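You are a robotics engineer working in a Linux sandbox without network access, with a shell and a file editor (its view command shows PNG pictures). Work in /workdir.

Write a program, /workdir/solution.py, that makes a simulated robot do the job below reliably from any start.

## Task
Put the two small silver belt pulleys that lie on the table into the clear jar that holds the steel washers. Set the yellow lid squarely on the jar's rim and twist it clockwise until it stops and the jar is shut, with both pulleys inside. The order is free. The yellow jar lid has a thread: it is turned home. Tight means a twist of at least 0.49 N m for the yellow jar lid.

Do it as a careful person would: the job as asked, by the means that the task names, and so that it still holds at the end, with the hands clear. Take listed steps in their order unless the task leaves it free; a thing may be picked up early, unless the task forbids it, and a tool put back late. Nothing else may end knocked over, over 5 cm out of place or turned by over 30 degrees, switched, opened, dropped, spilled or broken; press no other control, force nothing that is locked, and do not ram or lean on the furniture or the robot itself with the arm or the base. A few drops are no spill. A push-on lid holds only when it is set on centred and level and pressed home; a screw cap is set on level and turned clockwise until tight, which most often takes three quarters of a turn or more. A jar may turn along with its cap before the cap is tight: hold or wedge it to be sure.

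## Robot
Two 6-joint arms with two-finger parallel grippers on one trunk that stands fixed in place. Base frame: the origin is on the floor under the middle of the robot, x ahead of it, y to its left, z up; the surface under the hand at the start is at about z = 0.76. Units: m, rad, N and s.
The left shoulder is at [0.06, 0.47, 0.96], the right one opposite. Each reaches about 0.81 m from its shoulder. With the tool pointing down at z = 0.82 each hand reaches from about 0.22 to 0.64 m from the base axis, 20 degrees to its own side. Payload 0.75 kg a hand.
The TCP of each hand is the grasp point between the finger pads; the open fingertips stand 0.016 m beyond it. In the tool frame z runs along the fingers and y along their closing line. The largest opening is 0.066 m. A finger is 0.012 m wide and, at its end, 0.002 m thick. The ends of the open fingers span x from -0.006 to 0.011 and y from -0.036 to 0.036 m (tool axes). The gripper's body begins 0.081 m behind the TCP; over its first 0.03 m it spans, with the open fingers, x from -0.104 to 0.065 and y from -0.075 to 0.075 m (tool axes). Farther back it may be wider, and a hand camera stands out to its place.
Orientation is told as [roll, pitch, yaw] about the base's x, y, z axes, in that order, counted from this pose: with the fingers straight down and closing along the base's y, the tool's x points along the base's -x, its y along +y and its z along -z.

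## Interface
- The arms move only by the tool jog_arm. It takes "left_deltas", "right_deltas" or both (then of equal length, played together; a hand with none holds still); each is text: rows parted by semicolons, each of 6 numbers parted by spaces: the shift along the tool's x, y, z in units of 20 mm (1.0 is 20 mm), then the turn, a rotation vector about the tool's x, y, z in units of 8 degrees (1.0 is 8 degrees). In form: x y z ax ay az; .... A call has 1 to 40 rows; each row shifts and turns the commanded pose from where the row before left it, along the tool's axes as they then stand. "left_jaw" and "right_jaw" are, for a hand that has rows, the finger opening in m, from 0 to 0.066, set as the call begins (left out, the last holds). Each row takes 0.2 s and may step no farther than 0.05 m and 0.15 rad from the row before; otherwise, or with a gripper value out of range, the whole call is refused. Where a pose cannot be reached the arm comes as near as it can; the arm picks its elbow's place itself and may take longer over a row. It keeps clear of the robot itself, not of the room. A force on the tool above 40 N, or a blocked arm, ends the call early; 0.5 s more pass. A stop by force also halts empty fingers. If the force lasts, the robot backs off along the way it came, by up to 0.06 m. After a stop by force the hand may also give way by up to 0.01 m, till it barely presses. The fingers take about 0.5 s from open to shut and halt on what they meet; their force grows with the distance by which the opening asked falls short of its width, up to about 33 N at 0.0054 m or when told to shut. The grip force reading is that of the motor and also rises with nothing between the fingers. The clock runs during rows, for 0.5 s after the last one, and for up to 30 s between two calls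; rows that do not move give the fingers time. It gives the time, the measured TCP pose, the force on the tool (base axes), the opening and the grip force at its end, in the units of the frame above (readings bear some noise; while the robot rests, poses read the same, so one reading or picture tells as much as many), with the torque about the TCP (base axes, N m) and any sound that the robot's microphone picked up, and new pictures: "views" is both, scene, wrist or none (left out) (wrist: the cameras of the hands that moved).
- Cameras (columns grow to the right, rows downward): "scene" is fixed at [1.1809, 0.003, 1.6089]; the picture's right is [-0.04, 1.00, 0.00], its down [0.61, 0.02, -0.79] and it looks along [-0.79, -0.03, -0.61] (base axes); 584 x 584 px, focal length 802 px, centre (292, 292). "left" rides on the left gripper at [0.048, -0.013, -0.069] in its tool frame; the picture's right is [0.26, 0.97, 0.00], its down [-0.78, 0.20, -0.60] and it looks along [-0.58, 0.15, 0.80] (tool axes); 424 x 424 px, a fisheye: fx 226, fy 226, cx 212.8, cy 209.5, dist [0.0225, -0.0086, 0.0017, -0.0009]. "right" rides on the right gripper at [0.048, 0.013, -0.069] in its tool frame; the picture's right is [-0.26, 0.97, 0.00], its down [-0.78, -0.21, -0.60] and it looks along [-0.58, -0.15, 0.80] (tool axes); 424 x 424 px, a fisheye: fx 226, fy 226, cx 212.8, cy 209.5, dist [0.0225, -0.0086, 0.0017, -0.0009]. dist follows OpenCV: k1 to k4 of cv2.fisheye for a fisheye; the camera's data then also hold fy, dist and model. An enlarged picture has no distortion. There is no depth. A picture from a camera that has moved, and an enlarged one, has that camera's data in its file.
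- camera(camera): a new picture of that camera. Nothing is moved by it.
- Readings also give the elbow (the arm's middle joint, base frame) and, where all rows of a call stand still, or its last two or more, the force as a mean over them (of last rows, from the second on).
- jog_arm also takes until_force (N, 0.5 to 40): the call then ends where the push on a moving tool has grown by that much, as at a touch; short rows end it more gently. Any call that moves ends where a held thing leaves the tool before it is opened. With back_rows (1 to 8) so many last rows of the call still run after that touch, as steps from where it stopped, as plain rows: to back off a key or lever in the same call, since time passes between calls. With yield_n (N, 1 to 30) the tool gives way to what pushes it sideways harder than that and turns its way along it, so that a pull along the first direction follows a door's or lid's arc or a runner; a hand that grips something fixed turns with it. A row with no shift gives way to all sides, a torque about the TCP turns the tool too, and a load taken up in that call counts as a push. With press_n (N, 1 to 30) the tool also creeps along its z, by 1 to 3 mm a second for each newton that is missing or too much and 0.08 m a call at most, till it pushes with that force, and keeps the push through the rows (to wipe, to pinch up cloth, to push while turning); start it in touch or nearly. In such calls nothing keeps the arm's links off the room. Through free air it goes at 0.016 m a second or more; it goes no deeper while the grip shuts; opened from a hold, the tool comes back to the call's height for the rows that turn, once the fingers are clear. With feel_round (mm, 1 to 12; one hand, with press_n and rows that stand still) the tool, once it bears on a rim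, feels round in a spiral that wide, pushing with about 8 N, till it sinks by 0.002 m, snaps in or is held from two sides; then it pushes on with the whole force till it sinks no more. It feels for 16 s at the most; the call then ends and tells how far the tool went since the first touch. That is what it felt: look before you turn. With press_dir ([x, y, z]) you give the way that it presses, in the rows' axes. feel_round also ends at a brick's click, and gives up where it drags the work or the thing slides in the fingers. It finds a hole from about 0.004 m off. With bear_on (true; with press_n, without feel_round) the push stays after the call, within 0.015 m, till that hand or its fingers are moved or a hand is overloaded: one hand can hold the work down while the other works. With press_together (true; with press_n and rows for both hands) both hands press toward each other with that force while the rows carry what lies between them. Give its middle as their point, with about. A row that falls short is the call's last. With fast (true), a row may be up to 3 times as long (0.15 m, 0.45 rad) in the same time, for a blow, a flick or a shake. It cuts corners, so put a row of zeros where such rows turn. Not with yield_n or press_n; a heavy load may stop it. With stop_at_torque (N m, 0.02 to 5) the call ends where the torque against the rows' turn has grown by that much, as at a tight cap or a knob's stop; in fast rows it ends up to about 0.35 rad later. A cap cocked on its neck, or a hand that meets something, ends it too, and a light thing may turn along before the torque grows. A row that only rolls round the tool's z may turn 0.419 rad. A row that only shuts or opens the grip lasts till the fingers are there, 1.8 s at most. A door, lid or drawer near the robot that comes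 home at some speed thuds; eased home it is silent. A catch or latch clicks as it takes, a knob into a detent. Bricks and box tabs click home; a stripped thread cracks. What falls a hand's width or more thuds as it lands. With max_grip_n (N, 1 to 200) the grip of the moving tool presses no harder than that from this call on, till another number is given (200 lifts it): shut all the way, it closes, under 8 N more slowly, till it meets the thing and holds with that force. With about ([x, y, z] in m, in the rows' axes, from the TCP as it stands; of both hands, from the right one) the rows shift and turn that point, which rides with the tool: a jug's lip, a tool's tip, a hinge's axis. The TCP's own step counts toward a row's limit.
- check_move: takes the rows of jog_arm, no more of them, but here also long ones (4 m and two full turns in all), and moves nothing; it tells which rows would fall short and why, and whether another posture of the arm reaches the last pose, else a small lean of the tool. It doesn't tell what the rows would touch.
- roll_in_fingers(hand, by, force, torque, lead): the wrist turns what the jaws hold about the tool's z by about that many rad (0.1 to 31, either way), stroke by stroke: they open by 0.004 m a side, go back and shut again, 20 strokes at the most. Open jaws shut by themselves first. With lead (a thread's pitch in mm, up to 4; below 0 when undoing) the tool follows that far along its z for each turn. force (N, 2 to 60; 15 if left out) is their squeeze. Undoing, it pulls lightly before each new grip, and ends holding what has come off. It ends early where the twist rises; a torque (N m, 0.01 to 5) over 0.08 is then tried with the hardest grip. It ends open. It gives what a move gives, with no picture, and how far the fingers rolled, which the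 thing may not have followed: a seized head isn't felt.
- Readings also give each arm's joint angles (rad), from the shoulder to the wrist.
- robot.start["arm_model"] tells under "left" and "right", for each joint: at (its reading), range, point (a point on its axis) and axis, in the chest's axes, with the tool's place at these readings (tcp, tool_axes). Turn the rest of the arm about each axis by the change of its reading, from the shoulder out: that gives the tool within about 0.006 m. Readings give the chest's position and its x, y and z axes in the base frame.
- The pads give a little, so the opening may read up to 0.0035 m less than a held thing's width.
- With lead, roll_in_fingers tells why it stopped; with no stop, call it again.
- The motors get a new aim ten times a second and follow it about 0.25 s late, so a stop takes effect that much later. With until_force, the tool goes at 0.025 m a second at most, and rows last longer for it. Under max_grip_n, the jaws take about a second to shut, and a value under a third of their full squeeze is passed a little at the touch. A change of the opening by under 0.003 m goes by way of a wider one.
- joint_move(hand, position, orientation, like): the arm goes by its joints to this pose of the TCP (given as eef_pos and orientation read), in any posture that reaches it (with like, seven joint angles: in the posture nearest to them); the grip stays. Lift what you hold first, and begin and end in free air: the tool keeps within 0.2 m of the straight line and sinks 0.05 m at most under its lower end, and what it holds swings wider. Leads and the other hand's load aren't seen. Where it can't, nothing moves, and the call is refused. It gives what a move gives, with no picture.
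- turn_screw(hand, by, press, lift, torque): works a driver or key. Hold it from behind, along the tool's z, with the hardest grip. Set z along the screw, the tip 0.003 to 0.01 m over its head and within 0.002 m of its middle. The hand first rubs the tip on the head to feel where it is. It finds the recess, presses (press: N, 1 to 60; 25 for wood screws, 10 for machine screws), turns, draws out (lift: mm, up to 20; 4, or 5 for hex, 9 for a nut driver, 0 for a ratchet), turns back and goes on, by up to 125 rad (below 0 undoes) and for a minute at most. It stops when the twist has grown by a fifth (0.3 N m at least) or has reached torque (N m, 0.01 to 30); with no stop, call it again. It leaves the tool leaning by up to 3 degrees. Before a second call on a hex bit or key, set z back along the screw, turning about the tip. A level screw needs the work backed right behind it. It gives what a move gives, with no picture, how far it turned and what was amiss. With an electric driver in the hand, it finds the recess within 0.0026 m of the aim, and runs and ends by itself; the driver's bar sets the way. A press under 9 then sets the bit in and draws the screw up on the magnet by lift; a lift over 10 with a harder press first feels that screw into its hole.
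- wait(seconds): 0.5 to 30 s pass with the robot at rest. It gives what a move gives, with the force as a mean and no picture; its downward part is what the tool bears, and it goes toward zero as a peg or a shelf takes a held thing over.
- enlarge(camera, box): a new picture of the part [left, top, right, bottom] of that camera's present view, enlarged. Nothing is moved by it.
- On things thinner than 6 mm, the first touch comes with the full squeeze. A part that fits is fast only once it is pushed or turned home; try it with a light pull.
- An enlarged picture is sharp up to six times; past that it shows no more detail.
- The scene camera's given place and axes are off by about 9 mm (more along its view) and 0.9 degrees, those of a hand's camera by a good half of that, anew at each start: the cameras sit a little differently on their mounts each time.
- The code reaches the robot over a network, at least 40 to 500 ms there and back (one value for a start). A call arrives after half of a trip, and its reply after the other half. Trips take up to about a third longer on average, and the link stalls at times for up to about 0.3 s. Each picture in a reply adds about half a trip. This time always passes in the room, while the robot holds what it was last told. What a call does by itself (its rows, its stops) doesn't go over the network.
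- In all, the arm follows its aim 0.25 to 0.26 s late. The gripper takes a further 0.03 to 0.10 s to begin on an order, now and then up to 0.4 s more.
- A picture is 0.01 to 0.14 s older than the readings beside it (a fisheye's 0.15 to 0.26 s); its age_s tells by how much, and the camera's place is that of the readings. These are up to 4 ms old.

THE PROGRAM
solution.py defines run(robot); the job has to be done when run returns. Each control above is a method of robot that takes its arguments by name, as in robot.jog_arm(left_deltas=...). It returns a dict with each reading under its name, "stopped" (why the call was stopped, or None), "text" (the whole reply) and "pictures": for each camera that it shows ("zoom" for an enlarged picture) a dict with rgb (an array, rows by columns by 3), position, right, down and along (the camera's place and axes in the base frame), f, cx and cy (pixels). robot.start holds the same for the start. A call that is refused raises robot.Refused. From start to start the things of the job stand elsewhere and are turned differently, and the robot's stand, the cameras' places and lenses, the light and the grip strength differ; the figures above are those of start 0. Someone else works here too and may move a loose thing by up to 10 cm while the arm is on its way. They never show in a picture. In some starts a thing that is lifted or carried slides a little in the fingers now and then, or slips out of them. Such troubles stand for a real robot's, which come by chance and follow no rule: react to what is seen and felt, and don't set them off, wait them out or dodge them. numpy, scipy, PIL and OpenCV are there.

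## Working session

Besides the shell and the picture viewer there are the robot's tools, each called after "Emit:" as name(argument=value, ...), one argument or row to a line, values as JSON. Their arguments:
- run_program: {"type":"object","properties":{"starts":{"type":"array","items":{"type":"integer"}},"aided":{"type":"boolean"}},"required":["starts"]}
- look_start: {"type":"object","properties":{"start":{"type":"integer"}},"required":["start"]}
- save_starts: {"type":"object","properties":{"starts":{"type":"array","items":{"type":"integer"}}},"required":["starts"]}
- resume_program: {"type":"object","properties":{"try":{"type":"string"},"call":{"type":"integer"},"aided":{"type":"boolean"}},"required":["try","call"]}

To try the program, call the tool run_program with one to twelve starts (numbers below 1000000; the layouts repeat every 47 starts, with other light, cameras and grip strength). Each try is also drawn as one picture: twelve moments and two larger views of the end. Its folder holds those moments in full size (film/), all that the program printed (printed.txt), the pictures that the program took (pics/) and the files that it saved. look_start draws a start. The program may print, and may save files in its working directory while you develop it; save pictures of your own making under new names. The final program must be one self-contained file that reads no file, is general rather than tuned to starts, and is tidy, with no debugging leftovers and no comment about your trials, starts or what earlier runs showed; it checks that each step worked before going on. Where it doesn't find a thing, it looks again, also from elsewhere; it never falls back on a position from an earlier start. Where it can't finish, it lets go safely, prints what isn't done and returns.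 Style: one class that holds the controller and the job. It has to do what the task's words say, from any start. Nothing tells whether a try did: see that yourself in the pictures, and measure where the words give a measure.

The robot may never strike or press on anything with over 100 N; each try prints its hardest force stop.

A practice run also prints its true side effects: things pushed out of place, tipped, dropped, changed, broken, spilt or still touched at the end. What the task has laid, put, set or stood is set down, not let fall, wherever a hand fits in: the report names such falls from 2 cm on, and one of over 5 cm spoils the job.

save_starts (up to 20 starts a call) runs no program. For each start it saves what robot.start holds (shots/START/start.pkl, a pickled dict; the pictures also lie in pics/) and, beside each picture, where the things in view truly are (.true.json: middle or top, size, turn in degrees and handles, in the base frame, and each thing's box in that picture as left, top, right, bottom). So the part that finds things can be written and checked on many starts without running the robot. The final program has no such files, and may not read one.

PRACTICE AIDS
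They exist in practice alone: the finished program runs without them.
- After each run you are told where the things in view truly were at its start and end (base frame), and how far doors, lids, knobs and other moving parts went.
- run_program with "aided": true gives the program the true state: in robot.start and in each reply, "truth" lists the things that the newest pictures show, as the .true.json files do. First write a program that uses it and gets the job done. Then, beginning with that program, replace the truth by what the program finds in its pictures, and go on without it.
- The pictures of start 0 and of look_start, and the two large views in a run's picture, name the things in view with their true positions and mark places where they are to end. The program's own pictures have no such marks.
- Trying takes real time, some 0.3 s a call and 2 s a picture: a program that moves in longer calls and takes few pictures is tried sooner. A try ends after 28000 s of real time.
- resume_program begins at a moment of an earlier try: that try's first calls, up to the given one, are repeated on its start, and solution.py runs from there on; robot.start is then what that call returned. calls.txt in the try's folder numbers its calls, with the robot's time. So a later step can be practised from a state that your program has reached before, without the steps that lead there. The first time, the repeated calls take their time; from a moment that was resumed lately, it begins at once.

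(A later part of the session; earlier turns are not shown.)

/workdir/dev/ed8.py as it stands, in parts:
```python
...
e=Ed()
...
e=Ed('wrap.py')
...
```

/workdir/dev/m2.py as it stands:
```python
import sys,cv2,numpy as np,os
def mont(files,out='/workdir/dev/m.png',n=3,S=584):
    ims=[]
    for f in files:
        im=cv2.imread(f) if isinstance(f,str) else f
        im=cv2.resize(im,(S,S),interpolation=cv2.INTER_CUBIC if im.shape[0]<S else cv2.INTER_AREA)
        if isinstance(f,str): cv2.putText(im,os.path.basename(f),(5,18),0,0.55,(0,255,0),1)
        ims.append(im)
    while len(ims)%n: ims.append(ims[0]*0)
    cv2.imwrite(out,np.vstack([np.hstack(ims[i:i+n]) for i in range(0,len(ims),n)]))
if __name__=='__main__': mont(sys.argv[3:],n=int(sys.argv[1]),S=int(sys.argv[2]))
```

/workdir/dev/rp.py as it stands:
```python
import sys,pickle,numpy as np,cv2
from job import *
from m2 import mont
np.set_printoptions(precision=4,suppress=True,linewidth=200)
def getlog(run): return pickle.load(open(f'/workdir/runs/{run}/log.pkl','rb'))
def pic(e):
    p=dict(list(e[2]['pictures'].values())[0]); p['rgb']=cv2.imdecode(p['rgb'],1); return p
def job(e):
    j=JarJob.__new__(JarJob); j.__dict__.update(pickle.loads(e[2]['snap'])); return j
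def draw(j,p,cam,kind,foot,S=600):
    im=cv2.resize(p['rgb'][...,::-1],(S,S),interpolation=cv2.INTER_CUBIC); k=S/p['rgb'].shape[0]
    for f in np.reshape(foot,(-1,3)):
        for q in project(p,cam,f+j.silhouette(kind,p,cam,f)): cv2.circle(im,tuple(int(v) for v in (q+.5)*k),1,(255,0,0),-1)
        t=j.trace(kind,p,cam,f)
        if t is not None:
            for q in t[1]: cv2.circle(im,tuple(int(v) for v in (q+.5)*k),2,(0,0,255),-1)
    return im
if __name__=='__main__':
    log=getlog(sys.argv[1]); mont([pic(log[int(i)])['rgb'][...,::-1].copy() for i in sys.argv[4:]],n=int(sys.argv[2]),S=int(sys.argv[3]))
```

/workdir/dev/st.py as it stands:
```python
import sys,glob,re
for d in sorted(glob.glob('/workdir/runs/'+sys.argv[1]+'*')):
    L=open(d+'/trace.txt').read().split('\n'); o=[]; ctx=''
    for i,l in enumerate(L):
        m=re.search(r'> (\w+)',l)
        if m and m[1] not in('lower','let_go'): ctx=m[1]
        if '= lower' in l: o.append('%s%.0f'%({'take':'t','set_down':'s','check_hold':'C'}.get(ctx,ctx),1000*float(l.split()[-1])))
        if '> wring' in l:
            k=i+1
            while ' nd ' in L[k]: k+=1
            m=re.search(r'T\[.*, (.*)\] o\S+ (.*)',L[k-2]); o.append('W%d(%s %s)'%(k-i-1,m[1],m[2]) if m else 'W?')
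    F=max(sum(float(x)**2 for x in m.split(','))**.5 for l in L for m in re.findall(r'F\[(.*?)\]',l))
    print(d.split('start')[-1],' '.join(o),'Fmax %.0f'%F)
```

Emit:
run_program(
  starts=[112,113,114,115,116,117,118,119,120,121,122,123],
)

```text
start 112: the program ran to its end; ended at 291 s after 286 calls; force stops 0; side effects: none; picture: runs/025_start112/film.png
truly, at the start (base frame, m): belt pulley middle [0.318, 0.14, 0.768], turned -114.0 degrees; washer jar middle [0.459, 0.009, 0.808], turned 99.0 degrees; belt pulley middle [0.396, 0.078, 0.768], turned -100.0 degrees; yellow jar lid middle [0.41, -0.17, 0.775], turned -90.0 degrees; steel washer middle [0.459, 0.01, 0.774], turned 159.0 degrees; steel washer middle [0.459, 0.009, 0.771], turned 139.0 degrees; steel washer middle [0.459, 0.01, 0.768], turned 119.0 degrees; steel washer middle [0.459, 0.009, 0.765], turned 99.0 degrees; yellow sticky flag middle [0.624, -0.118, 0.76], turned 138.0 degrees; yellow sticky flag middle [0.585, 0.148, 0.777], turned 85.0 degrees; eraser middle [0.55, -0.32, 0.766], turned -110.0 degrees; yellow sticky flag middle [0.649, 0.131, 0.779], turned 178.0 degrees; small screwdriver middle [0.663, -0.194, 0.767], turned -53.0 degrees
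truly, at the end (base frame, m): belt pulley middle [0.461, 0.029, 0.784], turned -175.0 degrees; washer jar middle [0.463, 0.016, 0.808], turned 97.0 degrees; belt pulley middle [0.464, 0.013, 0.784], turned -101.0 degrees; marker pen middle [0.56, -0.45, 0.769], turned -78.0 degrees; eraser middle [0.55, -0.32, 0.766], turned -110.0 degrees; sponge middle [0.57, -0.62, 0.776]
truly, parts that move: cardboard box lid turns from 0 (shut) to 150 (open) degrees: -0 at the start, -0 to -0 on the way, -0 at the end; control box power switch turns from -9 (shut) to 9 (open) degrees: 9 at the start, 9 to 9 on the way, 9 at the end
Done: both pulleys are in the jar and its lid is tight.

start 113: the program ran to its end; ended at 342 s after 239 calls; force stops 0; side effects: none; picture: runs/025_start113/film.png
truly, at the start (base frame, m): belt pulley middle [0.533, 0.656, 0.768], turned -83.0 degrees; washer jar middle [0.542, 0.453, 0.808], turned -115.0 degrees; belt pulley middle [0.375, 0.72, 0.768], turned -92.0 degrees
truly, at the end (base frame, m): washer jar middle [0.536, 0.459, 0.808], turned -118.0 degrees; belt pulley middle [0.533, 0.459, 0.784], turned -133.0 degrees; yellow jar lid middle [0.536, 0.459, 0.845], turned 51.0 degrees; steel washer middle [0.533, 0.457, 0.774], turned -57.0 degrees; steel washer middle [0.533, 0.458, 0.771], turned -77.0 degrees
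truly, parts that move: cardboard box lid turns from 0 (shut) to 150 (open) degrees: -0 at the start, -0 to -0 on the way, -0 at the end
Trouble: stopped in row 5 (left hand): the held thing left the tool; the commanded pose is now the measured one
Done: both pulleys are in the jar and its lid is tight.

start 114: the program ran to its end; ended at 290 s after 285 calls; force stops 0; side effects: none; picture: runs/025_start114/film.png
truly, at the start (base frame, m): belt pulley middle [0.453, 0.131, 0.768], turned 112.0 degrees; washer jar middle [0.416, -0.011, 0.808], turned 104.0 degrees; belt pulley middle [0.277, 0.095, 0.768], turned -97.0 degrees; yellow jar lid middle [0.41, -0.17, 0.775], turned -90.0 degrees; steel washer middle [0.416, -0.01, 0.774], turned 164.0 degrees; steel washer middle [0.416, -0.011, 0.771], turned 144.0 degrees; steel washer middle [0.416, -0.01, 0.768], turned 124.0 degrees; steel washer middle [0.416, -0.011, 0.765], turned 104.0 degrees
truly, at the end (base frame, m): belt pulley middle [0.419, -0.01, 0.784], turned 129.0 degrees; washer jar middle [0.42, -0.011, 0.808], turned 105.0 degrees; belt pulley middle [0.432, -0.017, 0.798], turned -104.0 degrees; marker pen middle [0.56, -0.45, 0.769], turned -78.0 degrees; eraser middle [0.55, -0.32, 0.766], turned -110.0 degrees; sponge middle [0.57, -0.62, 0.776]
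truly, parts that move: cardboard box lid turns from 0 (shut) to 150 (open) degrees: -0 at the start, -0 to -0 on the way, -0 at the end
Done: both pulleys are in the jar and its lid is tight.

start 115: the program ran to its end; ended at 253 s after 218 calls; force stops 0; side effects: none; picture: runs/025_start115/film.png
truly, at the start (base frame, m): belt pulley middle [0.402, 0.719, 0.768], turned 122.0 degrees; washer jar middle [0.515, 0.642, 0.808], turned 58.0 degrees; belt pulley middle [0.509, 0.433, 0.768], turned -122.0 degrees; steel washer middle [0.515, 0.643, 0.774], turned 118.0 degrees
truly, at the end (base frame, m): washer jar middle [0.515, 0.642, 0.808], turned 57.0 degrees; yellow jar lid middle [0.515, 0.642, 0.845], turned 53.0 degrees
truly, parts that move: cardboard box lid turns from 0 (shut) to 150 (open) degrees: -0 at the start, -0 to -0 on the way, -0 at the end; clear button slides from 0 (shut) to 2 (open) mm: -0 at the start, -0 to -0 on the way, -0 at the end; home button slides from 0 (shut) to 2 (open) mm: -0 at the start, -0 to -0 on the way, -0 at the end; control box power switch turns from -9 (shut) to 9 (open) degrees: 9 at the start, 9 to 9 on the way, 9 at the end
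Done: both pulleys are in the jar and its lid is tight.

start 116: the program ran to its end; ended at 329 s after 232 calls; force stops 0; side effects: none; picture: runs/025_start116/film.png
truly, at the start (base frame, m): belt pulley middle [0.622, -0.504, 0.768], turned 74.0 degrees; washer jar middle [0.42, -0.532, 0.808], turned 162.0 degrees; belt pulley middle [0.641, -0.366, 0.768], turned 20.0 degrees; steel washer middle [0.419, -0.531, 0.774], turned -138.0 degrees; steel washer middle [0.42, -0.532, 0.771], turned -158.0 degrees; steel washer middle [0.419, -0.531, 0.768], turned -178.0 degrees; steel washer middle [0.42, -0.532, 0.765], turned 162.0 degrees
truly, at the end (base frame, m): belt pulley middle [0.421, -0.533, 0.783], turned 78.0 degrees; washer jar middle [0.422, -0.533, 0.808], turned 162.0 degrees; belt pulley middle [0.438, -0.535, 0.785], turned 64.0 degrees; yellow jar lid middle [0.422, -0.533, 0.845], turned -34.0 degrees; steel washer middle [0.42, -0.532, 0.774], turned -138.0 degrees; steel washer middle [0.422, -0.533, 0.771], turned -158.0 degrees; steel washer middle [0.421, -0.533, 0.768], turned -178.0 degrees; steel washer middle [0.422, -0.533, 0.765], turned 162.0 degrees
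truly, parts that move: cardboard box lid turns from 0 (shut) to 150 (open) degrees: -0 at the start, -0 to -0 on the way, -0 at the end
Trouble: lost sight of the first pulley
Done: both pulleys are in the jar and its lid is tight.

start 117: the program ran to its end; ended at 295 s after 271 calls; force stops 0; side effects: none; picture: runs/025_start117/film.png
truly, at the start (base frame, m): belt pulley middle [0.44, -0.035, 0.768], turned -172.0 degrees; washer jar middle [0.359, 0.021, 0.808], turned -14.0 degrees; belt pulley middle [0.504, 0.007, 0.768], turned -79.0 degrees; steel washer middle [0.36, 0.021, 0.774], turned 46.0 degrees; steel washer middle [0.359, 0.021, 0.771], turned 26.0 degrees; steel washer middle [0.36, 0.021, 0.768], turned 6.0 degrees; steel washer middle [0.359, 0.021, 0.765], turned -14.0 degrees; yellow jar lid middle [0.51, -0.17, 0.775], turned -90.0 degrees
truly, at the end (base frame, m): belt pulley middle [0.347, 0.029, 0.784], turned -142.0 degrees; washer jar middle [0.358, 0.02, 0.808], turned -15.0 degrees; belt pulley middle [0.358, 0.015, 0.784], turned -59.0 degrees
truly, parts that move: cardboard box lid turns from 0 (shut) to 150 (open) degrees: -0 at the start, -0 to -0 on the way, -0 at the end
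Trouble: the left hand has no proper grip on the pulley
Done: both pulleys are in the jar and its lid is tight.

start 118: the program ran to its end; ended at 264 s after 221 calls; force stops 0; side effects: none; picture: runs/025_start118/film.png
truly, at the start (base frame, m): belt pulley middle [0.368, 0.451, 0.768], turned 89.0 degrees; washer jar middle [0.296, 0.191, 0.808], turned 85.0 degrees; belt pulley middle [0.413, 0.426, 0.768], turned 136.0 degrees; flux remover bottle trigger middle [0.59, -0.509, 0.94], turned to -0.0 degrees (shut 0.0, open 20.0); flux remover bottle middle [0.58, -0.48, 0.872], turned 110.0 degrees; sponge middle [0.57, -0.32, 0.776]; circuit board middle [0.69, -0.4, 0.767], turned -94.0 degrees; steel washer middle [0.296, 0.192, 0.774], turned 145.0 degrees; steel washer middle [0.296, 0.192, 0.768], turned 105.0 degrees; yellow sticky flag middle [0.585, 0.448, 0.777], turned 85.0 degrees; circuit board middle [0.69, -0.29, 0.767], turned -84.0 degrees; marker pen middle [0.56, -0.15, 0.769], turned -78.0 degrees
truly, at the end (base frame, m): belt pulley middle [0.297, 0.189, 0.8], turned 43.0 degrees; washer jar middle [0.297, 0.188, 0.808], turned 84.0 degrees; belt pulley middle [0.297, 0.189, 0.784], turned 95.0 degrees; flux remover bottle trigger middle [0.59, -0.509, 0.94], turned to -0.0 degrees (shut 0.0, open 20.0); flux remover bottle middle [0.58, -0.48, 0.872], turned 110.0 degrees; yellow jar lid middle [0.297, 0.188, 0.845], turned 8.0 degrees; yellow sticky flag middle [0.585, 0.448, 0.777], turned 85.0 degrees; steel washer middle [0.297, 0.189, 0.774], turned 145.0 degrees; steel washer middle [0.297, 0.189, 0.768], turned 105.0 degrees; sponge middle [0.57, -0.32, 0.776]; yellow sticky flag middle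 [0.649, 0.431, 0.779], turned 178.0 degrees
truly, parts that move: flux remover bottle trigger turns from 0 (shut) to 20 (open) degrees: -0 at the start, -0 to -0 on the way, -0 at the end; cardboard box lid turns from 0 (shut) to 150 (open) degrees: -0 at the start, -0 to -0 on the way, -0 at the end; control box power switch turns from -9 (shut) to 9 (open) degrees: 9 at the start, 9 to 9 on the way, 9 at the end
Done: both pulleys are in the jar and its lid is tight.

start 119: the program ran to its end; ended at 221 s after 218 calls; force stops 0; side effects: none; picture: runs/025_start119/film.png
truly, at the start (base frame, m): belt pulley middle [0.478, 0.744, 0.768], turned -94.0 degrees; washer jar middle [0.486, 0.461, 0.808], turned -151.0 degrees; belt pulley middle [0.367, 0.655, 0.768], turned -130.0 degrees; steel washer middle [0.486, 0.461, 0.774], turned -91.0 degrees; steel washer middle [0.486, 0.461, 0.771], turned -111.0 degrees; steel washer middle [0.486, 0.461, 0.768], turned -131.0 degrees; steel washer middle [0.486, 0.461, 0.765], turned -151.0 degrees
truly, at the end (base frame, m): belt pulley middle [0.489, 0.462, 0.8], turned -132.0 degrees; washer jar middle [0.489, 0.462, 0.808], turned -155.0 degrees; belt pulley middle [0.489, 0.463, 0.784], turned -164.0 degrees; yellow jar lid middle [0.489, 0.462, 0.845], turned 55.0 degrees; steel washer middle [0.488, 0.461, 0.774], turned -95.0 degrees; steel washer middle [0.489, 0.462, 0.771], turned -115.0 degrees; steel washer middle [0.488, 0.461, 0.768], turned -135.0 degrees; steel washer middle [0.489, 0.462, 0.765], turned -155.0 degrees
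truly, parts that move: cardboard box lid turns from 0 (shut) to 150 (open) degrees: -0 at the start, -0 to -0 on the way, -0 at the end; control box power switch turns from -9 (shut) to 9 (open) degrees: 9 at the start, 9 to 9 on the way, 9 at the end
Done: both pulleys are in the jar and its lid is tight.

start 120: the program ran to its end; ended at 306 s after 233 calls; force stops 0; side effects: none; picture: runs/025_start120/film.png
truly, at the start (base frame, m): belt pulley middle [0.467, 0.002, 0.768], turned 110.0 degrees; washer jar middle [0.332, 0.059, 0.808], turned -106.0 degrees; belt pulley middle [0.391, 0.081, 0.768], turned -81.0 degrees; yellow jar lid middle [0.46, -0.12, 0.775], turned -90.0 degrees; steel washer middle [0.332, 0.058, 0.774], turned -45.0 degrees; steel washer middle [0.332, 0.059, 0.771], turned -66.0 degrees; steel washer middle [0.332, 0.058, 0.768], turned -86.0 degrees; steel washer middle [0.332, 0.059, 0.765], turned -106.0 degrees; eraser middle [0.6, -0.27, 0.766], turned -110.0 degrees; yellow sticky flag middle [0.674, -0.068, 0.76], turned 138.0 degrees
truly, at the end (base frame, m): belt pulley middle [0.322, 0.06, 0.784], turned 153.0 degrees; washer jar middle [0.328, 0.059, 0.808], turned -104.0 degrees; belt pulley middle [0.343, 0.058, 0.784], turned 94.0 degrees; marker pen middle [0.61, -0.4, 0.769], turned -78.0 degrees; sponge middle [0.62, -0.57, 0.776]
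truly, parts that move: cardboard box lid turns from 0 (shut) to 150 (open) degrees: -0 at the start, -0 to -0 on the way, -0 at the end
Done: both pulleys are in the jar and its lid is tight.

start 121: the program ran to its end; ended at 378 s after 359 calls; force stops 0; side effects: none; picture: runs/025_start121/film.png
truly, at the start (base frame, m): belt pulley middle [0.472, 0.195, 0.768], turned 28.0 degrees; washer jar middle [0.52, -0.037, 0.808], turned 113.0 degrees; belt pulley middle [0.468, 0.113, 0.768], turned 65.0 degrees; yellow jar lid middle [0.51, -0.17, 0.775], turned -90.0 degrees; steel washer middle [0.52, -0.036, 0.774], turned 173.0 degrees; steel washer middle [0.52, -0.037, 0.771], turned 153.0 degrees; steel washer middle [0.52, -0.036, 0.768], turned 133.0 degrees; steel washer middle [0.52, -0.037, 0.765], turned 113.0 degrees
truly, at the end (base frame, m): belt pulley middle [0.52, -0.035, 0.783], turned 47.0 degrees; washer jar middle [0.519, -0.037, 0.808], turned 122.0 degrees; belt pulley middle [0.516, -0.024, 0.794], turned 83.0 degrees
truly, parts that move: cardboard box lid turns from 0 (shut) to 150 (open) degrees: -0 at the start, -0 to -0 on the way, -0 at the end
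Done: both pulleys are in the jar and its lid is tight.

start 122: the program ran to its end; ended at 295 s after 227 calls; force stops 0; side effects: none; picture: runs/025_start122/film.png
truly, at the start (base frame, m): belt pulley middle [0.446, 0.202, 0.768], turned 17.0 degrees; washer jar middle [0.394, -0.061, 0.808], turned -47.0 degrees; belt pulley middle [0.31, 0.044, 0.768], turned -64.0 degrees; yellow jar lid middle [0.41, -0.17, 0.775], turned -90.0 degrees; steel washer middle [0.395, -0.062, 0.774], turned 13.0 degrees; steel washer middle [0.394, -0.061, 0.771], turned -7.0 degrees; steel washer middle [0.395, -0.062, 0.768], turned -27.0 degrees; steel washer middle [0.394, -0.061, 0.765], turned -47.0 degrees; yellow sticky flag middle [0.585, 0.148, 0.777], turned 85.0 degrees; eraser middle [0.55, -0.32, 0.766], turned -110.0 degrees
truly, at the end (base frame, m): belt pulley middle [0.384, -0.059, 0.784], turned -59.0 degrees; washer jar middle [0.398, -0.06, 0.808], turned -49.0 degrees; belt pulley middle [0.409, -0.069, 0.784], turned -135.0 degrees; marker pen middle [0.56, -0.45, 0.769], turned -78.0 degrees; eraser middle [0.55, -0.32, 0.766], turned -110.0 degrees; sponge middle [0.57, -0.62, 0.776]; cardboard box lid middle [0.711, 0.354, 0.874], turned to -0.0 degrees (shut 0.0, open 150.0)
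truly, parts that move: cardboard box lid turns from 0 (shut) to 150 (open) degrees: -0 at the start, -0 to -0 on the way, -0 at the end; self test button slides from 0 (shut) to 2 (open) mm: -0 at the start, -0 to -0 on the way, -0 at the end
Done: both pulleys are in the jar and its lid is tight.

start 123: the program ran to its end; ended at 305 s after 242 calls; force stops 0; side effects: none; picture: runs/025_start123/film.png
truly, at the start (base frame, m): belt pulley middle [0.408, 0.147, 0.768], turned 156.0 degrees; washer jar middle [0.376, -0.082, 0.808], turned 39.0 degrees; belt pulley middle [0.322, 0.141, 0.768], turned 144.0 degrees; steel washer middle [0.377, -0.081, 0.774], turned 99.0 degrees; steel washer middle [0.376, -0.082, 0.771], turned 79.0 degrees; steel washer middle [0.377, -0.081, 0.768], turned 59.0 degrees; yellow jar lid middle [0.41, -0.17, 0.775], turned -90.0 degrees; steel washer middle [0.376, -0.082, 0.765], turned 39.0 degrees; yellow sticky flag middle [0.585, 0.148, 0.777], turned 85.0 degrees; yellow sticky flag middle [0.649, 0.131, 0.779], turned 178.0 degrees; black board middle [0.684, 0.124, 0.768], turned -92.0 degrees; white block middle [0.685, 0.356, 0.883]
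truly, at the end (base frame, m): belt pulley middle [0.379, -0.078, 0.784], turned 75.0 degrees; washer jar middle [0.377, -0.084, 0.808], turned 38.0 degrees; belt pulley middle [0.384, -0.095, 0.784], turned -157.0 degrees; marker pen middle [0.56, -0.45, 0.769], turned -78.0 degrees; eraser middle [0.55, -0.32, 0.766], turned -110.0 degrees; sponge middle [0.57, -0.62, 0.776]; yellow jar lid middle [0.377, -0.084, 0.845], turned 9.0 degrees
truly, parts that move: cardboard box lid turns from 0 (shut) to 150 (open) degrees: -0 at the start, -0 to -0 on the way, -0 at the end; control box power switch turns from -9 (shut) to 9 (open) degrees: 9 at the start, 9 to 9 on the way, 9 at the end
Trouble: lost sight of the first pulley
Done: both pulleys are in the jar and its lid is tight.
```

```bash
cd /workdir/dev; python3 st.py 025; cd ../runs; for s in 113 116 117 123; do echo == $s; grep -B4 "!!" 025_start$s/trace.txt | grep -v "^--" | awk '!(/!!/ && p){print} {p=/!!/}' | cut -c1-150;  grep -A14 "!!" 025_start$s/trace.txt | grep "see" | head -3 | cut -c1-130; done; cd ../dev; cat > sides.py <<'E'
import sys,glob,os
from rp import *
ims=[]
for d in sorted(glob.glob('/workdir/runs/'+sys.argv[1]+'*')):
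    log=getlog(os.path.basename(d)); c=[e for e in log if e[0]=='camera' and e[1]['camera']!='scene' and list(e[2]['pictures'].values())[0]['along'][2]>0.2]
    im=np.ascontiguousarray(pic(c[-1])['rgb'][60:320,90:350][::-1,::-1,::-1]) if c else np.zeros((260,260,3),np.uint8)
    cv2.putText(im,d.split('start')[-1],(5,25),0,.8,(0,0,255),2); ims.append(im)
mont(ims,n=6,S=260)
E
python3 sides.py 025
```

```text
112 t-1 t0 t0 t0 t0 s21 t-2 C-1 C17 t-2 W12(0.81 -0.73) s17 t0 s19 Fmax 29
113 t-1 t-1 t0 t-0 t-1 C1 C13 t-0 t0 W13(0.89 -0.78) s19 Fmax 28
114 t1 t1 t-1 t0 t-1 s27 t-1 C0 C12 t1 W15(0.85 -0.76) s17 t-2 s19 Fmax 29
115 t0 t-0 t1 t-0 t-2 C0 C11 t-1 W17(0.82 -0.68) s17 Fmax 26
116 t-2 t0 t-1 t0 t1 C1 C12 t-0 W16(0.92 -0.71) s17 Fmax 29
117 t0 t-2 t-0 t-2 t-1 t-1 C5 C12 t0 W11(0.89 -0.72) s17 Fmax 29
118 t0 t0 t-1 t-1 t0 C1 C12 t0 W10(0.87 -0.69) s17 Fmax 27
119 t-0 t1 t-0 t1 t-1 C-3 C13 t0 W12(0.78 -0.7) s17 Fmax 22
120 t0 t0 t-0 t-1 t-1 C0 C12 t-0 W13(0.83 -0.72) s17 Fmax 32
121 t-0 s21 t-1 t0 t1 s20 t-0 t0 t-0 s20 t0 C0 C11 t-0 W25(0.84 -0.66) s17 t1 s19 Fmax 30
122 t0 t1 t-1 t-2 t-2 C1 C12 t0 W10(0.92 -0.7) s17 Fmax 28
123 t-1 t0 t-2 t-2 t-2 C-0 C12 t-0 W13(0.9 -0.7) s17 Fmax 26
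== 113
168 231.6 > tighten
168 231.6 > offer left
   ## 169 ['stopped in row 5 (left hand): the held thing left the tool; the commanded pose is now the measured one']
169 234.4    mv l err [-1.4 -0.  -1.5] [0.5455 0.4558 0.9035] z[0.5 0.2] F[6.7, 0.0, 2.3] T[-0.05, 0.32, 0.03] o0.0000
169 234.4 !! offer RuntimeError('stopped in row 5 (left hand): the held thing left the tool; the commanded pose is now the measured one')
177 247.8    see l jar zoom  True [0.5371 0.4587 0.76  ] rel [-8.4  2.9 -0.1]
180 251.1    see l jar zoom  True [0.5384 0.4591 0.76  ] rel [ 1.5  0.3 -0.1]
== 116
 30  41.0    mv r err [-0.3  0.  -0.9] [ 0.6232 -0.5109  0.9041] z[ 9.6 -1. ] F[29.2, -2.3, -0.3] T[0.09, 0.39, -0.03] o0.0400
 31  42.9    mv r err [-1.3  0.6 -3.8] [ 0.6222 -0.5103  0.8108] z[ 9.6 -0.7] F[6.0, -0.9, 4.9] T[0.0, 0.4, 0.0] o0.0400
 33  42.9    see r first pulley zoom  False [ 0.6424 -0.651   0.76  ] rel [0. 0. 0.]
 33  42.9    see r first pulley zoom MOVED False [ 0.6424 -0.651   0.76  ] rel [0. 0. 0.]
 33  42.9 !! take RuntimeError('lost sight of the first pulley')
 38  55.0    see r second pulley fish  False [ 0.645  -0.3733  0.76  ] rel [0. 0. 0.]
 38  55.0    see r second pulley fish  False [ 0.785  -0.3013  0.76  ] rel [0. 0. 0.]
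 38  55.0    see r second pulley fish MOVED False [ 0.785  -0.3013  0.76  ] rel [0. 0. 0.]
== 117
 36  36.0    nd l [-0.2  0.5  7. ] lag -7.8 [0.5021 0.0148 0.7879] z[ 13.8 -25.6] F[-7.2, 7.4, 4.5] T[0.25, 0.24, -0.1] o0.0398 -0.06
 37  36.8    nd l [-0.5  0.5  2.7] lag -8.2 [0.5018 0.0147 0.7836] z[ 13.7 -25.7] F[-9.5, 8.1, 5.6] T[0.27, 0.2, -0.09] o0.0398 -0.03
 38  37.6    nd l [-0.3  0.6  0.1] lag -8.3 [0.502  0.0148 0.781 ] z[ 13.7 -25.7] F[-9.4, 8.6, 4.9] T[0.26, 0.32, -0.16] o0.0398 -0.03
      = lower 0.0001312037475204031
 39  39.8 !! take RuntimeError('the left hand has no proper grip on the pulley')
 46  54.0    see l jar fish  False [0.3635 0.0223 0.7602] rel [0. 0. 0.]
 46  54.0    see l second pulley fish  True [ 0.4407 -0.0331  0.7599] rel [ 0.1 -0.2  0.1]
 47  54.0    see l first pulley zoom  True [ 0.524  -0.0445  0.76  ] rel [ 22.1 -60.9  -0.1]
== 123
 42  54.2    see l first pulley zoom MOVED False [0.4172 0.1644 0.76  ] rel [0. 0. 0.]
 43  54.2    see l first pulley zoom  False [0.4252 0.0104 0.76  ] rel [0. 0. 0.]
 43  54.2    see l first pulley zoom MOVED False [0.4252 0.0104 0.76  ] rel [0. 0. 0.]
 43  54.2    see l second pulley fish  True [0.3235 0.1441 0.76  ] rel [-0.9 -0.7  0.7]
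 43  54.2 !! take RuntimeError('lost sight of the first pulley')
 48  65.5    see l jar fish  True [ 0.3763 -0.0798  0.7601] rel [0.6 0.2 0. ]
 48  65.5    see l lid fish  True [ 0.4104 -0.1675  0.7601] rel [-0.2  0.2  0.1]
 48  65.5    see l second pulley fish  True [0.3228 0.1438 0.76  ] rel [-0.1  0.2  0.1]
```

View /workdir/dev/m.png

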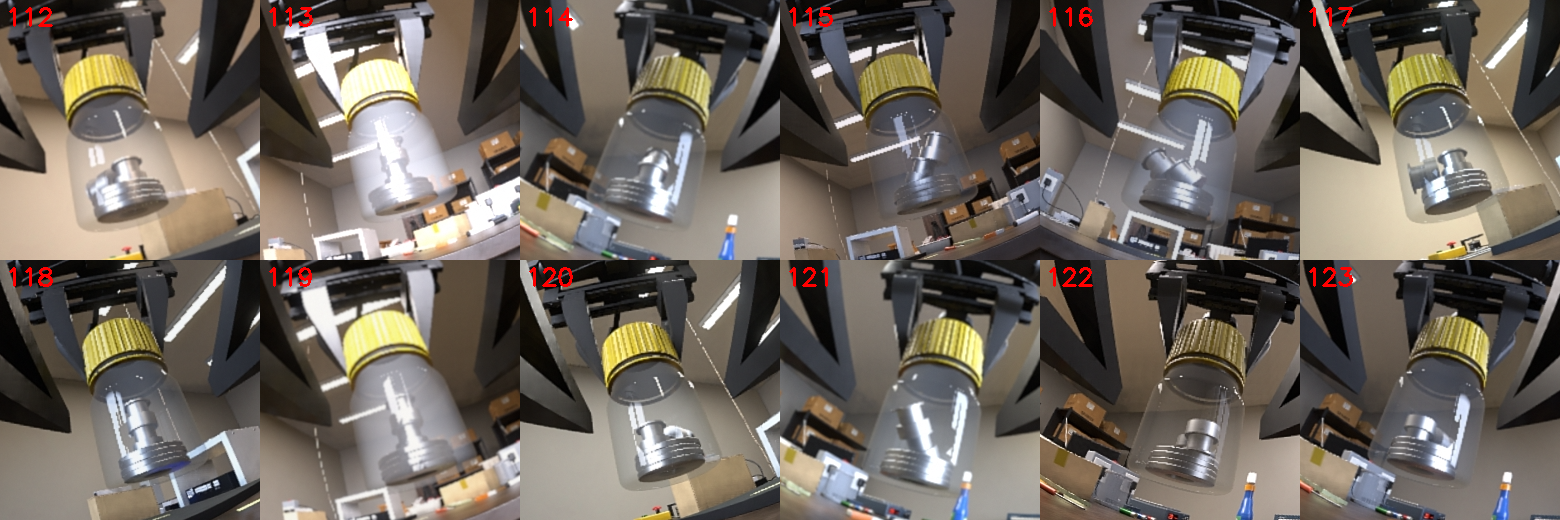

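Emit:
run_program(
  starts=[124,125,126,127,128,129,130,131,132,133,134,135],
)

```text
start 124: the program ran to its end; ended at 303 s after 265 calls; force stops 0; side effects: none; picture: runs/026_start124/film.png
truly, at the start (base frame, m): belt pulley middle [0.503, -0.036, 0.768], turned 10.0 degrees; washer jar middle [0.372, -0.092, 0.808], turned 142.0 degrees; belt pulley middle [0.52, 0.165, 0.768], turned -176.0 degrees; steel washer middle [0.371, -0.091, 0.774], turned -158.0 degrees; steel washer middle [0.372, -0.092, 0.771], turned -178.0 degrees; steel washer middle [0.371, -0.091, 0.768], turned 162.0 degrees; steel washer middle [0.372, -0.092, 0.765], turned 142.0 degrees; yellow jar lid middle [0.51, -0.17, 0.775], turned -90.0 degrees
truly, at the end (base frame, m): belt pulley middle [0.37, -0.108, 0.784], turned -8.0 degrees; washer jar middle [0.37, -0.093, 0.808], turned 138.0 degrees; belt pulley middle [0.373, -0.085, 0.783], turned 157.0 degrees; yellow jar lid middle [0.37, -0.093, 0.845], turned 0.0 degrees; marker pen middle [0.66, -0.45, 0.769], turned -78.0 degrees
truly, parts that move: cardboard box lid turns from 0 (shut) to 150 (open) degrees: -0 at the start, -0 to -0 on the way, -0 at the end; self test button slides from 0 (shut) to 2 (open) mm: -0 at the start, -0 to -0 on the way, -0 at the end; clear button slides from 0 (shut) to 2 (open) mm: -0 at the start, -0 to -0 on the way, -0 at the end; control box power switch turns from -9 (shut) to 9 (open) degrees: 9 at the start, 9 to 9 on the way, 9 at the end
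Trouble: lost sight of the first pulley
Trouble: stopped in row 5 (right hand): the held thing left the tool; the commanded pose is now the measured one
Done: both pulleys are in the jar and its lid is tight.

start 125: the program ran to its end; ended at 366 s after 324 calls; force stops 0; side effects: none; picture: runs/026_start125/film.png
truly, at the start (base frame, m): belt pulley middle [0.457, -0.008, 0.768], turned 166.0 degrees; washer jar middle [0.425, 0.137, 0.808], turned -156.0 degrees; belt pulley middle [0.265, 0.008, 0.768], turned -97.0 degrees; yellow jar lid middle [0.41, -0.12, 0.775], turned -90.0 degrees; steel washer middle [0.424, 0.137, 0.774], turned -96.0 degrees; steel washer middle [0.425, 0.137, 0.771], turned -116.0 degrees; steel washer middle [0.424, 0.137, 0.768], turned -136.0 degrees; steel washer middle [0.425, 0.137, 0.765], turned -156.0 degrees
truly, at the end (base frame, m): belt pulley middle [0.431, 0.131, 0.783], turned 97.0 degrees; washer jar middle [0.432, 0.135, 0.808], turned -165.0 degrees; belt pulley middle [0.438, 0.15, 0.784], turned -23.0 degrees; marker pen middle [0.56, -0.4, 0.769], turned -78.0 degrees; sponge middle [0.57, -0.57, 0.776]; yellow jar lid middle [0.432, 0.135, 0.845], turned 12.0 degrees; white block middle [0.685, 0.406, 0.883]; flux remover bottle middle [0.58, -0.73, 0.872], turned 110.0 degrees; eraser middle [0.55, -0.27, 0.766], turned -110.0 degrees; cardboard box lid middle [0.711, 0.404, 0.874], turned to -0.0 degrees (shut 0.0, open 150.0)
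truly, parts that move: cardboard box lid turns from 0 (shut) to 150 (open) degrees: -0 at the start, -0 to -0 on the way, -0 at the end; control box power switch turns from -9 (shut) to 9 (open) degrees: 9 at the start, 9 to 9 on the way, 9 at the end
Trouble: the second pulley has moved
Trouble: stopped in row 5 (left hand): the held thing left the tool; the commanded pose is now the measured one
Trouble: stopped in row 5 (left hand): the held thing left the tool; the commanded pose is now the measured one
Done: both pulleys are in the jar and its lid is tight.

start 126: the program ran to its end; ended at 318 s after 277 calls; force stops 0; side effects: none; picture: runs/026_start126/film.png
truly, at the start (base frame, m): belt pulley middle [0.578, 0.682, 0.768], turned 48.0 degrees; washer jar middle [0.542, 0.633, 0.808], turned -120.0 degrees; belt pulley middle [0.32, 0.596, 0.768], turned 67.0 degrees
truly, at the end (base frame, m): washer jar middle [0.543, 0.633, 0.808], turned -120.0 degrees; yellow jar lid middle [0.543, 0.633, 0.845], turned 55.0 degrees
truly, parts that move: cardboard box lid turns from 0 (shut) to 150 (open) degrees: -0 at the start, -0 to -0 on the way, -0 at the end; control box power switch turns from -9 (shut) to 9 (open) degrees: 9 at the start, 9 to 9 on the way, 9 at the end; clear button slides from 0 (shut) to 2 (open) mm: -0 at the start, -0 to -0 on the way, -0 at the end; home button slides from 0 (shut) to 2 (open) mm: -0 at the start, -0 to -0 on the way, -0 at the end
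Done: both pulleys are in the jar and its lid is tight.

start 127: the program ran to its end; ended at 254 s after 220 calls; force stops 0; side effects: none; picture: runs/026_start127/film.png
truly, at the start (base frame, m): belt pulley middle [0.31, 0.731, 0.768], turned -117.0 degrees; washer jar middle [0.45, 0.511, 0.808], turned 173.0 degrees; belt pulley middle [0.486, 0.634, 0.768], turned -110.0 degrees; steel washer middle [0.449, 0.511, 0.774], turned -126.0 degrees
truly, at the end (base frame, m): washer jar middle [0.45, 0.508, 0.808], turned 175.0 degrees; yellow jar lid middle [0.45, 0.508, 0.845], turned 58.0 degrees; steel washer middle [0.451, 0.509, 0.774], turned -125.0 degrees
truly, parts that move: cardboard box lid turns from 0 (shut) to 150 (open) degrees: -0 at the start, -0 to -0 on the way, -0 at the end
Done: both pulleys are in the jar and its lid is tight.

start 128: the program ran to its end; ended at 306 s after 275 calls; force stops 0; side effects: none; picture: runs/026_start128/film.png
truly, at the start (base frame, m): belt pulley middle [0.497, 0.08, 0.768], turned -52.0 degrees; washer jar middle [0.456, -0.007, 0.808], turned 158.0 degrees; belt pulley middle [0.425, 0.142, 0.768], turned -135.0 degrees; yellow jar lid middle [0.41, -0.17, 0.775], turned -90.0 degrees; steel washer middle [0.455, -0.007, 0.774], turned -142.0 degrees; yellow sticky flag middle [0.585, 0.148, 0.777], turned 85.0 degrees; steel washer middle [0.456, -0.007, 0.771], turned -162.0 degrees; steel washer middle [0.455, -0.007, 0.768], turned 178.0 degrees; steel washer middle [0.456, -0.007, 0.765], turned 158.0 degrees; yellow sticky flag middle [0.649, 0.131, 0.779], turned 178.0 degrees; white block middle [0.685, 0.356, 0.883]; cardboard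 box lid middle [0.711, 0.355, 0.874], turned to -0.0 degrees (shut 0.0, open 150.0); black board middle [0.684, 0.124, 0.768], turned -92.0 degrees; eraser middle [0.55, -0.32, 0.766], turned -110.0 degrees; cardboard box middle [0.707, 0.355, 0.816], turned -93.0 degrees
truly, at the end (base frame, m): belt pulley middle [0.46, -0.011, 0.783], turned -35.0 degrees; washer jar middle [0.456, -0.009, 0.808], turned 157.0 degrees; belt pulley middle [0.443, 0.001, 0.784], turned -125.0 degrees; marker pen middle [0.56, -0.45, 0.769], turned -78.0 degrees; eraser middle [0.55, -0.32, 0.766], turned -110.0 degrees; sponge middle [0.57, -0.62, 0.776]
truly, parts that move: cardboard box lid turns from 0 (shut) to 150 (open) degrees: -0 at the start, -0 to -0 on the way, -0 at the end
Done: both pulleys are in the jar and its lid is tight.

start 129: the program ran to its end; ended at 374 s after 335 calls; force stops 0; side effects: jar tipped; washer tipped; washer tipped; washer tipped; washer tipped; jar was pushed out of place; picture: runs/026_start129/film.png
truly, at the start (base frame, m): belt pulley middle [0.536, -0.7, 0.768], turned 85.0 degrees; washer jar middle [0.473, -0.75, 0.808], turned -44.0 degrees; belt pulley middle [0.501, -0.505, 0.768], turned 163.0 degrees
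truly, at the end (base frame, m): belt pulley middle [0.522, -0.755, 0.782], turned 159.0 degrees; washer jar middle [0.535, -0.763, 0.805], turned -112.0 degrees; belt pulley middle [0.513, -0.768, 0.785], turned 72.0 degrees; steel washer middle [0.502, -0.75, 0.781], turned -114.0 degrees; steel washer middle [0.504, -0.751, 0.782], turned -106.0 degrees; steel washer middle [0.507, -0.752, 0.784], turned -96.0 degrees; steel washer middle [0.51, -0.753, 0.784], turned -81.0 degrees
truly, parts that move: cardboard box lid turns from 0 (shut) to 150 (open) degrees: -0 at the start, -0 to -0 on the way, -0 at the end; control box power switch turns from -9 (shut) to 9 (open) degrees: 9 at the start, 9 to 9 on the way, 9 at the end
Trouble: stopped in row 5 (right hand): the held thing left the tool; the commanded pose is now the measured one
Trouble: the jar is nowhere to be seen
Trouble: the jar is nowhere to be seen
Trouble: the jar is nowhere to be seen
Trouble: the jar is nowhere to be seen
Not done: the lid isn't tight; the jar isn't seen standing in its place

start 130: the program ran to its end; ended at 272 s after 244 calls; force stops 0; side effects: none; picture: runs/026_start130/film.png
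truly, at the start (base frame, m): belt pulley middle [0.41, -0.022, 0.768], turned -102.0 degrees; washer jar middle [0.329, -0.007, 0.808], turned -135.0 degrees; belt pulley middle [0.314, 0.159, 0.768], turned 55.0 degrees; steel washer middle [0.328, -0.008, 0.774], turned -75.0 degrees; steel washer middle [0.329, -0.007, 0.771], turned -95.0 degrees; steel washer middle [0.328, -0.008, 0.768], turned -115.0 degrees; steel washer middle [0.329, -0.007, 0.765], turned -135.0 degrees; yellow jar lid middle [0.41, -0.17, 0.775], turned -90.0 degrees; yellow sticky flag middle [0.585, 0.148, 0.777], turned 85.0 degrees
truly, at the end (base frame, m): belt pulley middle [0.327, -0.009, 0.783], turned -112.0 degrees; washer jar middle [0.331, -0.007, 0.808], turned -135.0 degrees; belt pulley middle [0.343, 0.003, 0.784], turned 138.0 degrees; marker pen middle [0.56, -0.45, 0.769], turned -78.0 degrees; eraser middle [0.55, -0.32, 0.766], turned -110.0 degrees; sponge middle [0.57, -0.62, 0.776]
truly, parts that move: cardboard box lid turns from 0 (shut) to 150 (open) degrees: -0 at the start, -0 to -0 on the way, -0 at the end
Trouble: the first pulley has moved
Done: both pulleys are in the jar and its lid is tight.

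start 131: the program ran to its end; ended at 291 s after 269 calls; force stops 0; side effects: none; picture: runs/026_start131/film.png
truly, at the start (base frame, m): belt pulley middle [0.447, 0.197, 0.768], turned 34.0 degrees; washer jar middle [0.388, 0.034, 0.808], turned -49.0 degrees; belt pulley middle [0.519, 0.171, 0.768], turned 168.0 degrees; steel washer middle [0.389, 0.033, 0.774], turned 11.0 degrees; steel washer middle [0.388, 0.034, 0.771], turned -9.0 degrees; steel washer middle [0.389, 0.033, 0.768], turned -29.0 degrees; yellow jar lid middle [0.51, -0.17, 0.775], turned -90.0 degrees; steel washer middle [0.388, 0.034, 0.765], turned -49.0 degrees; yellow sticky flag middle [0.685, 0.148, 0.777], turned 85.0 degrees
truly, at the end (base frame, m): belt pulley middle [0.393, 0.063, 0.784], turned 17.0 degrees; washer jar middle [0.391, 0.061, 0.808], turned -44.0 degrees; belt pulley middle [0.392, 0.066, 0.8], turned 156.0 degrees
truly, parts that move: cardboard box lid turns from 0 (shut) to 150 (open) degrees: -0 at the start, -0 to -0 on the way, -0 at the end; control box power switch turns from -9 (shut) to 9 (open) degrees: 9 at the start, 9 to 9 on the way, 9 at the end
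Done: both pulleys are in the jar and its lid is tight.

start 132: the program ran to its end; ended at 340 s after 283 calls; force stops 0; side effects: none; picture: runs/026_start132/film.png
truly, at the start (base frame, m): belt pulley middle [0.345, 0.106, 0.768], turned -131.0 degrees; washer jar middle [0.408, 0.019, 0.808], turned -72.0 degrees; belt pulley middle [0.253, 0.079, 0.768], turned -10.0 degrees; yellow jar lid middle [0.41, -0.12, 0.775], turned -90.0 degrees; steel washer middle [0.408, 0.018, 0.774], turned -12.0 degrees; steel washer middle [0.408, 0.019, 0.771], turned -32.0 degrees; steel washer middle [0.408, 0.018, 0.768], turned -52.0 degrees; steel washer middle [0.408, 0.019, 0.765], turned -72.0 degrees; yellow sticky flag middle [0.585, 0.198, 0.777], turned 85.0 degrees; eraser middle [0.55, -0.27, 0.766], turned -110.0 degrees; yellow sticky flag middle [0.649, 0.181, 0.779], turned 178.0 degrees; yellow sticky flag middle [0.624, -0.068, 0.76], turned 138.0 degrees; white block middle [0.685, 0.406, 0.883]; black board middle [0.684, 0.174, 0.768], turned -92.0 degrees; cardboard box lid middle [0.711, 0.405, 0.874], turned to -0.0 degrees (shut 0.0, open 150.0); small screwdriver middle [0.663, -0.144, 0.767], turned -53.0 degrees
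truly, at the end (base frame, m): belt pulley middle [0.389, 0.028, 0.784], turned -160.0 degrees; washer jar middle [0.397, 0.015, 0.808], turned -71.0 degrees; belt pulley middle [0.398, 0.013, 0.784], turned 107.0 degrees; marker pen middle [0.56, -0.4, 0.769], turned -78.0 degrees; sponge middle [0.57, -0.57, 0.776]; eraser middle [0.55, -0.27, 0.766], turned -110.0 degrees; flux remover bottle middle [0.58, -0.73, 0.872], turned 110.0 degrees
truly, parts that move: cardboard box lid turns from 0 (shut) to 150 (open) degrees: -0 at the start, -0 to -0 on the way, -0 at the end
Done: both pulleys are in the jar and its lid is tight.

start 133: the program ran to its end; ended at 371 s after 287 calls; force stops 0; side effects: none; picture: runs/026_start133/film.png
truly, at the start (base frame, m): belt pulley middle [0.485, 0.199, 0.768], turned -152.0 degrees; washer jar middle [0.392, -0.026, 0.808], turned 76.0 degrees; belt pulley middle [0.449, 0.109, 0.768], turned -116.0 degrees; steel washer middle [0.392, -0.025, 0.774], turned 137.0 degrees; steel washer middle [0.392, -0.026, 0.771], turned 116.0 degrees; steel washer middle [0.392, -0.025, 0.768], turned 96.0 degrees; steel washer middle [0.392, -0.026, 0.765], turned 76.0 degrees; yellow jar lid middle [0.51, -0.17, 0.775], turned -90.0 degrees
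truly, at the end (base frame, m): belt pulley middle [0.388, -0.041, 0.784], turned 165.0 degrees; washer jar middle [0.392, -0.026, 0.808], turned 75.0 degrees; belt pulley middle [0.393, -0.022, 0.783], turned -138.0 degrees
truly, parts that move: cardboard box lid turns from 0 (shut) to 150 (open) degrees: -0 at the start, -0 to -0 on the way, -0 at the end
Done: both pulleys are in the jar and its lid is tight.

start 134: the program ran to its end; ended at 426 s after 305 calls; force stops 0; side effects: none; picture: runs/026_start134/film.png
truly, at the start (base frame, m): belt pulley middle [0.341, 0.098, 0.768], turned 65.0 degrees; washer jar middle [0.479, -0.083, 0.808], turned -1.0 degrees; belt pulley middle [0.247, -0.029, 0.768], turned 46.0 degrees; yellow jar lid middle [0.41, -0.17, 0.775], turned -90.0 degrees; steel washer middle [0.48, -0.083, 0.774], turned 59.0 degrees; steel washer middle [0.479, -0.083, 0.771], turned 39.0 degrees; steel washer middle [0.48, -0.083, 0.768], turned 19.0 degrees; steel washer middle [0.479, -0.083, 0.765], turned -1.0 degrees; yellow sticky flag middle [0.585, 0.148, 0.777], turned 85.0 degrees; yellow sticky flag middle [0.649, 0.131, 0.779], turned 178.0 degrees; eraser middle [0.55, -0.32, 0.766], turned -110.0 degrees; black board middle [0.684, 0.123, 0.768], turned -92.0 degrees
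truly, at the end (base frame, m): belt pulley middle [0.478, -0.089, 0.784], turned 65.0 degrees; washer jar middle [0.48, -0.082, 0.808], turned -1.0 degrees; belt pulley middle [0.488, -0.07, 0.784], turned -33.0 degrees; marker pen middle [0.56, -0.45, 0.769], turned -78.0 degrees; eraser middle [0.55, -0.32, 0.766], turned -110.0 degrees; sponge middle [0.57, -0.62, 0.776]; flux remover bottle middle [0.58, -0.78, 0.872], turned 110.0 degrees
Trouble: lost sight of the second pulley
Done: both pulleys are in the jar and its lid is tight.

start 135: the program ran to its end; ended at 276 s after 247 calls; force stops 0; side effects: none; picture: runs/026_start135/film.png
truly, at the start (base frame, m): belt pulley middle [0.368, 0.085, 0.768], turned 6.0 degrees; washer jar middle [0.331, -0.077, 0.808], turned -74.0 degrees; belt pulley middle [0.457, 0.12, 0.768], turned -158.0 degrees; steel washer middle [0.331, -0.078, 0.774], turned -13.0 degrees; steel washer middle [0.331, -0.077, 0.771], turned -34.0 degrees; steel washer middle [0.331, -0.078, 0.768], turned -54.0 degrees; steel washer middle [0.331, -0.077, 0.765], turned -74.0 degrees; yellow jar lid middle [0.46, -0.12, 0.775], turned -90.0 degrees; eraser middle [0.6, -0.27, 0.766], turned -110.0 degrees
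truly, at the end (base frame, m): belt pulley middle [0.345, -0.089, 0.784], turned 45.0 degrees; washer jar middle [0.334, -0.078, 0.808], turned -67.0 degrees; belt pulley middle [0.333, -0.076, 0.783], turned -176.0 degrees; marker pen middle [0.61, -0.4, 0.769], turned -78.0 degrees; sponge middle [0.62, -0.57, 0.776]; yellow jar lid middle [0.334, -0.078, 0.845], turned 4.0 degrees
truly, parts that move: cardboard box lid turns from 0 (shut) to 150 (open) degrees: -0 at the start, -0 to -0 on the way, -0 at the end
Trouble: lost sight of the second pulley
Done: both pulleys are in the jar and its lid is tight.
```

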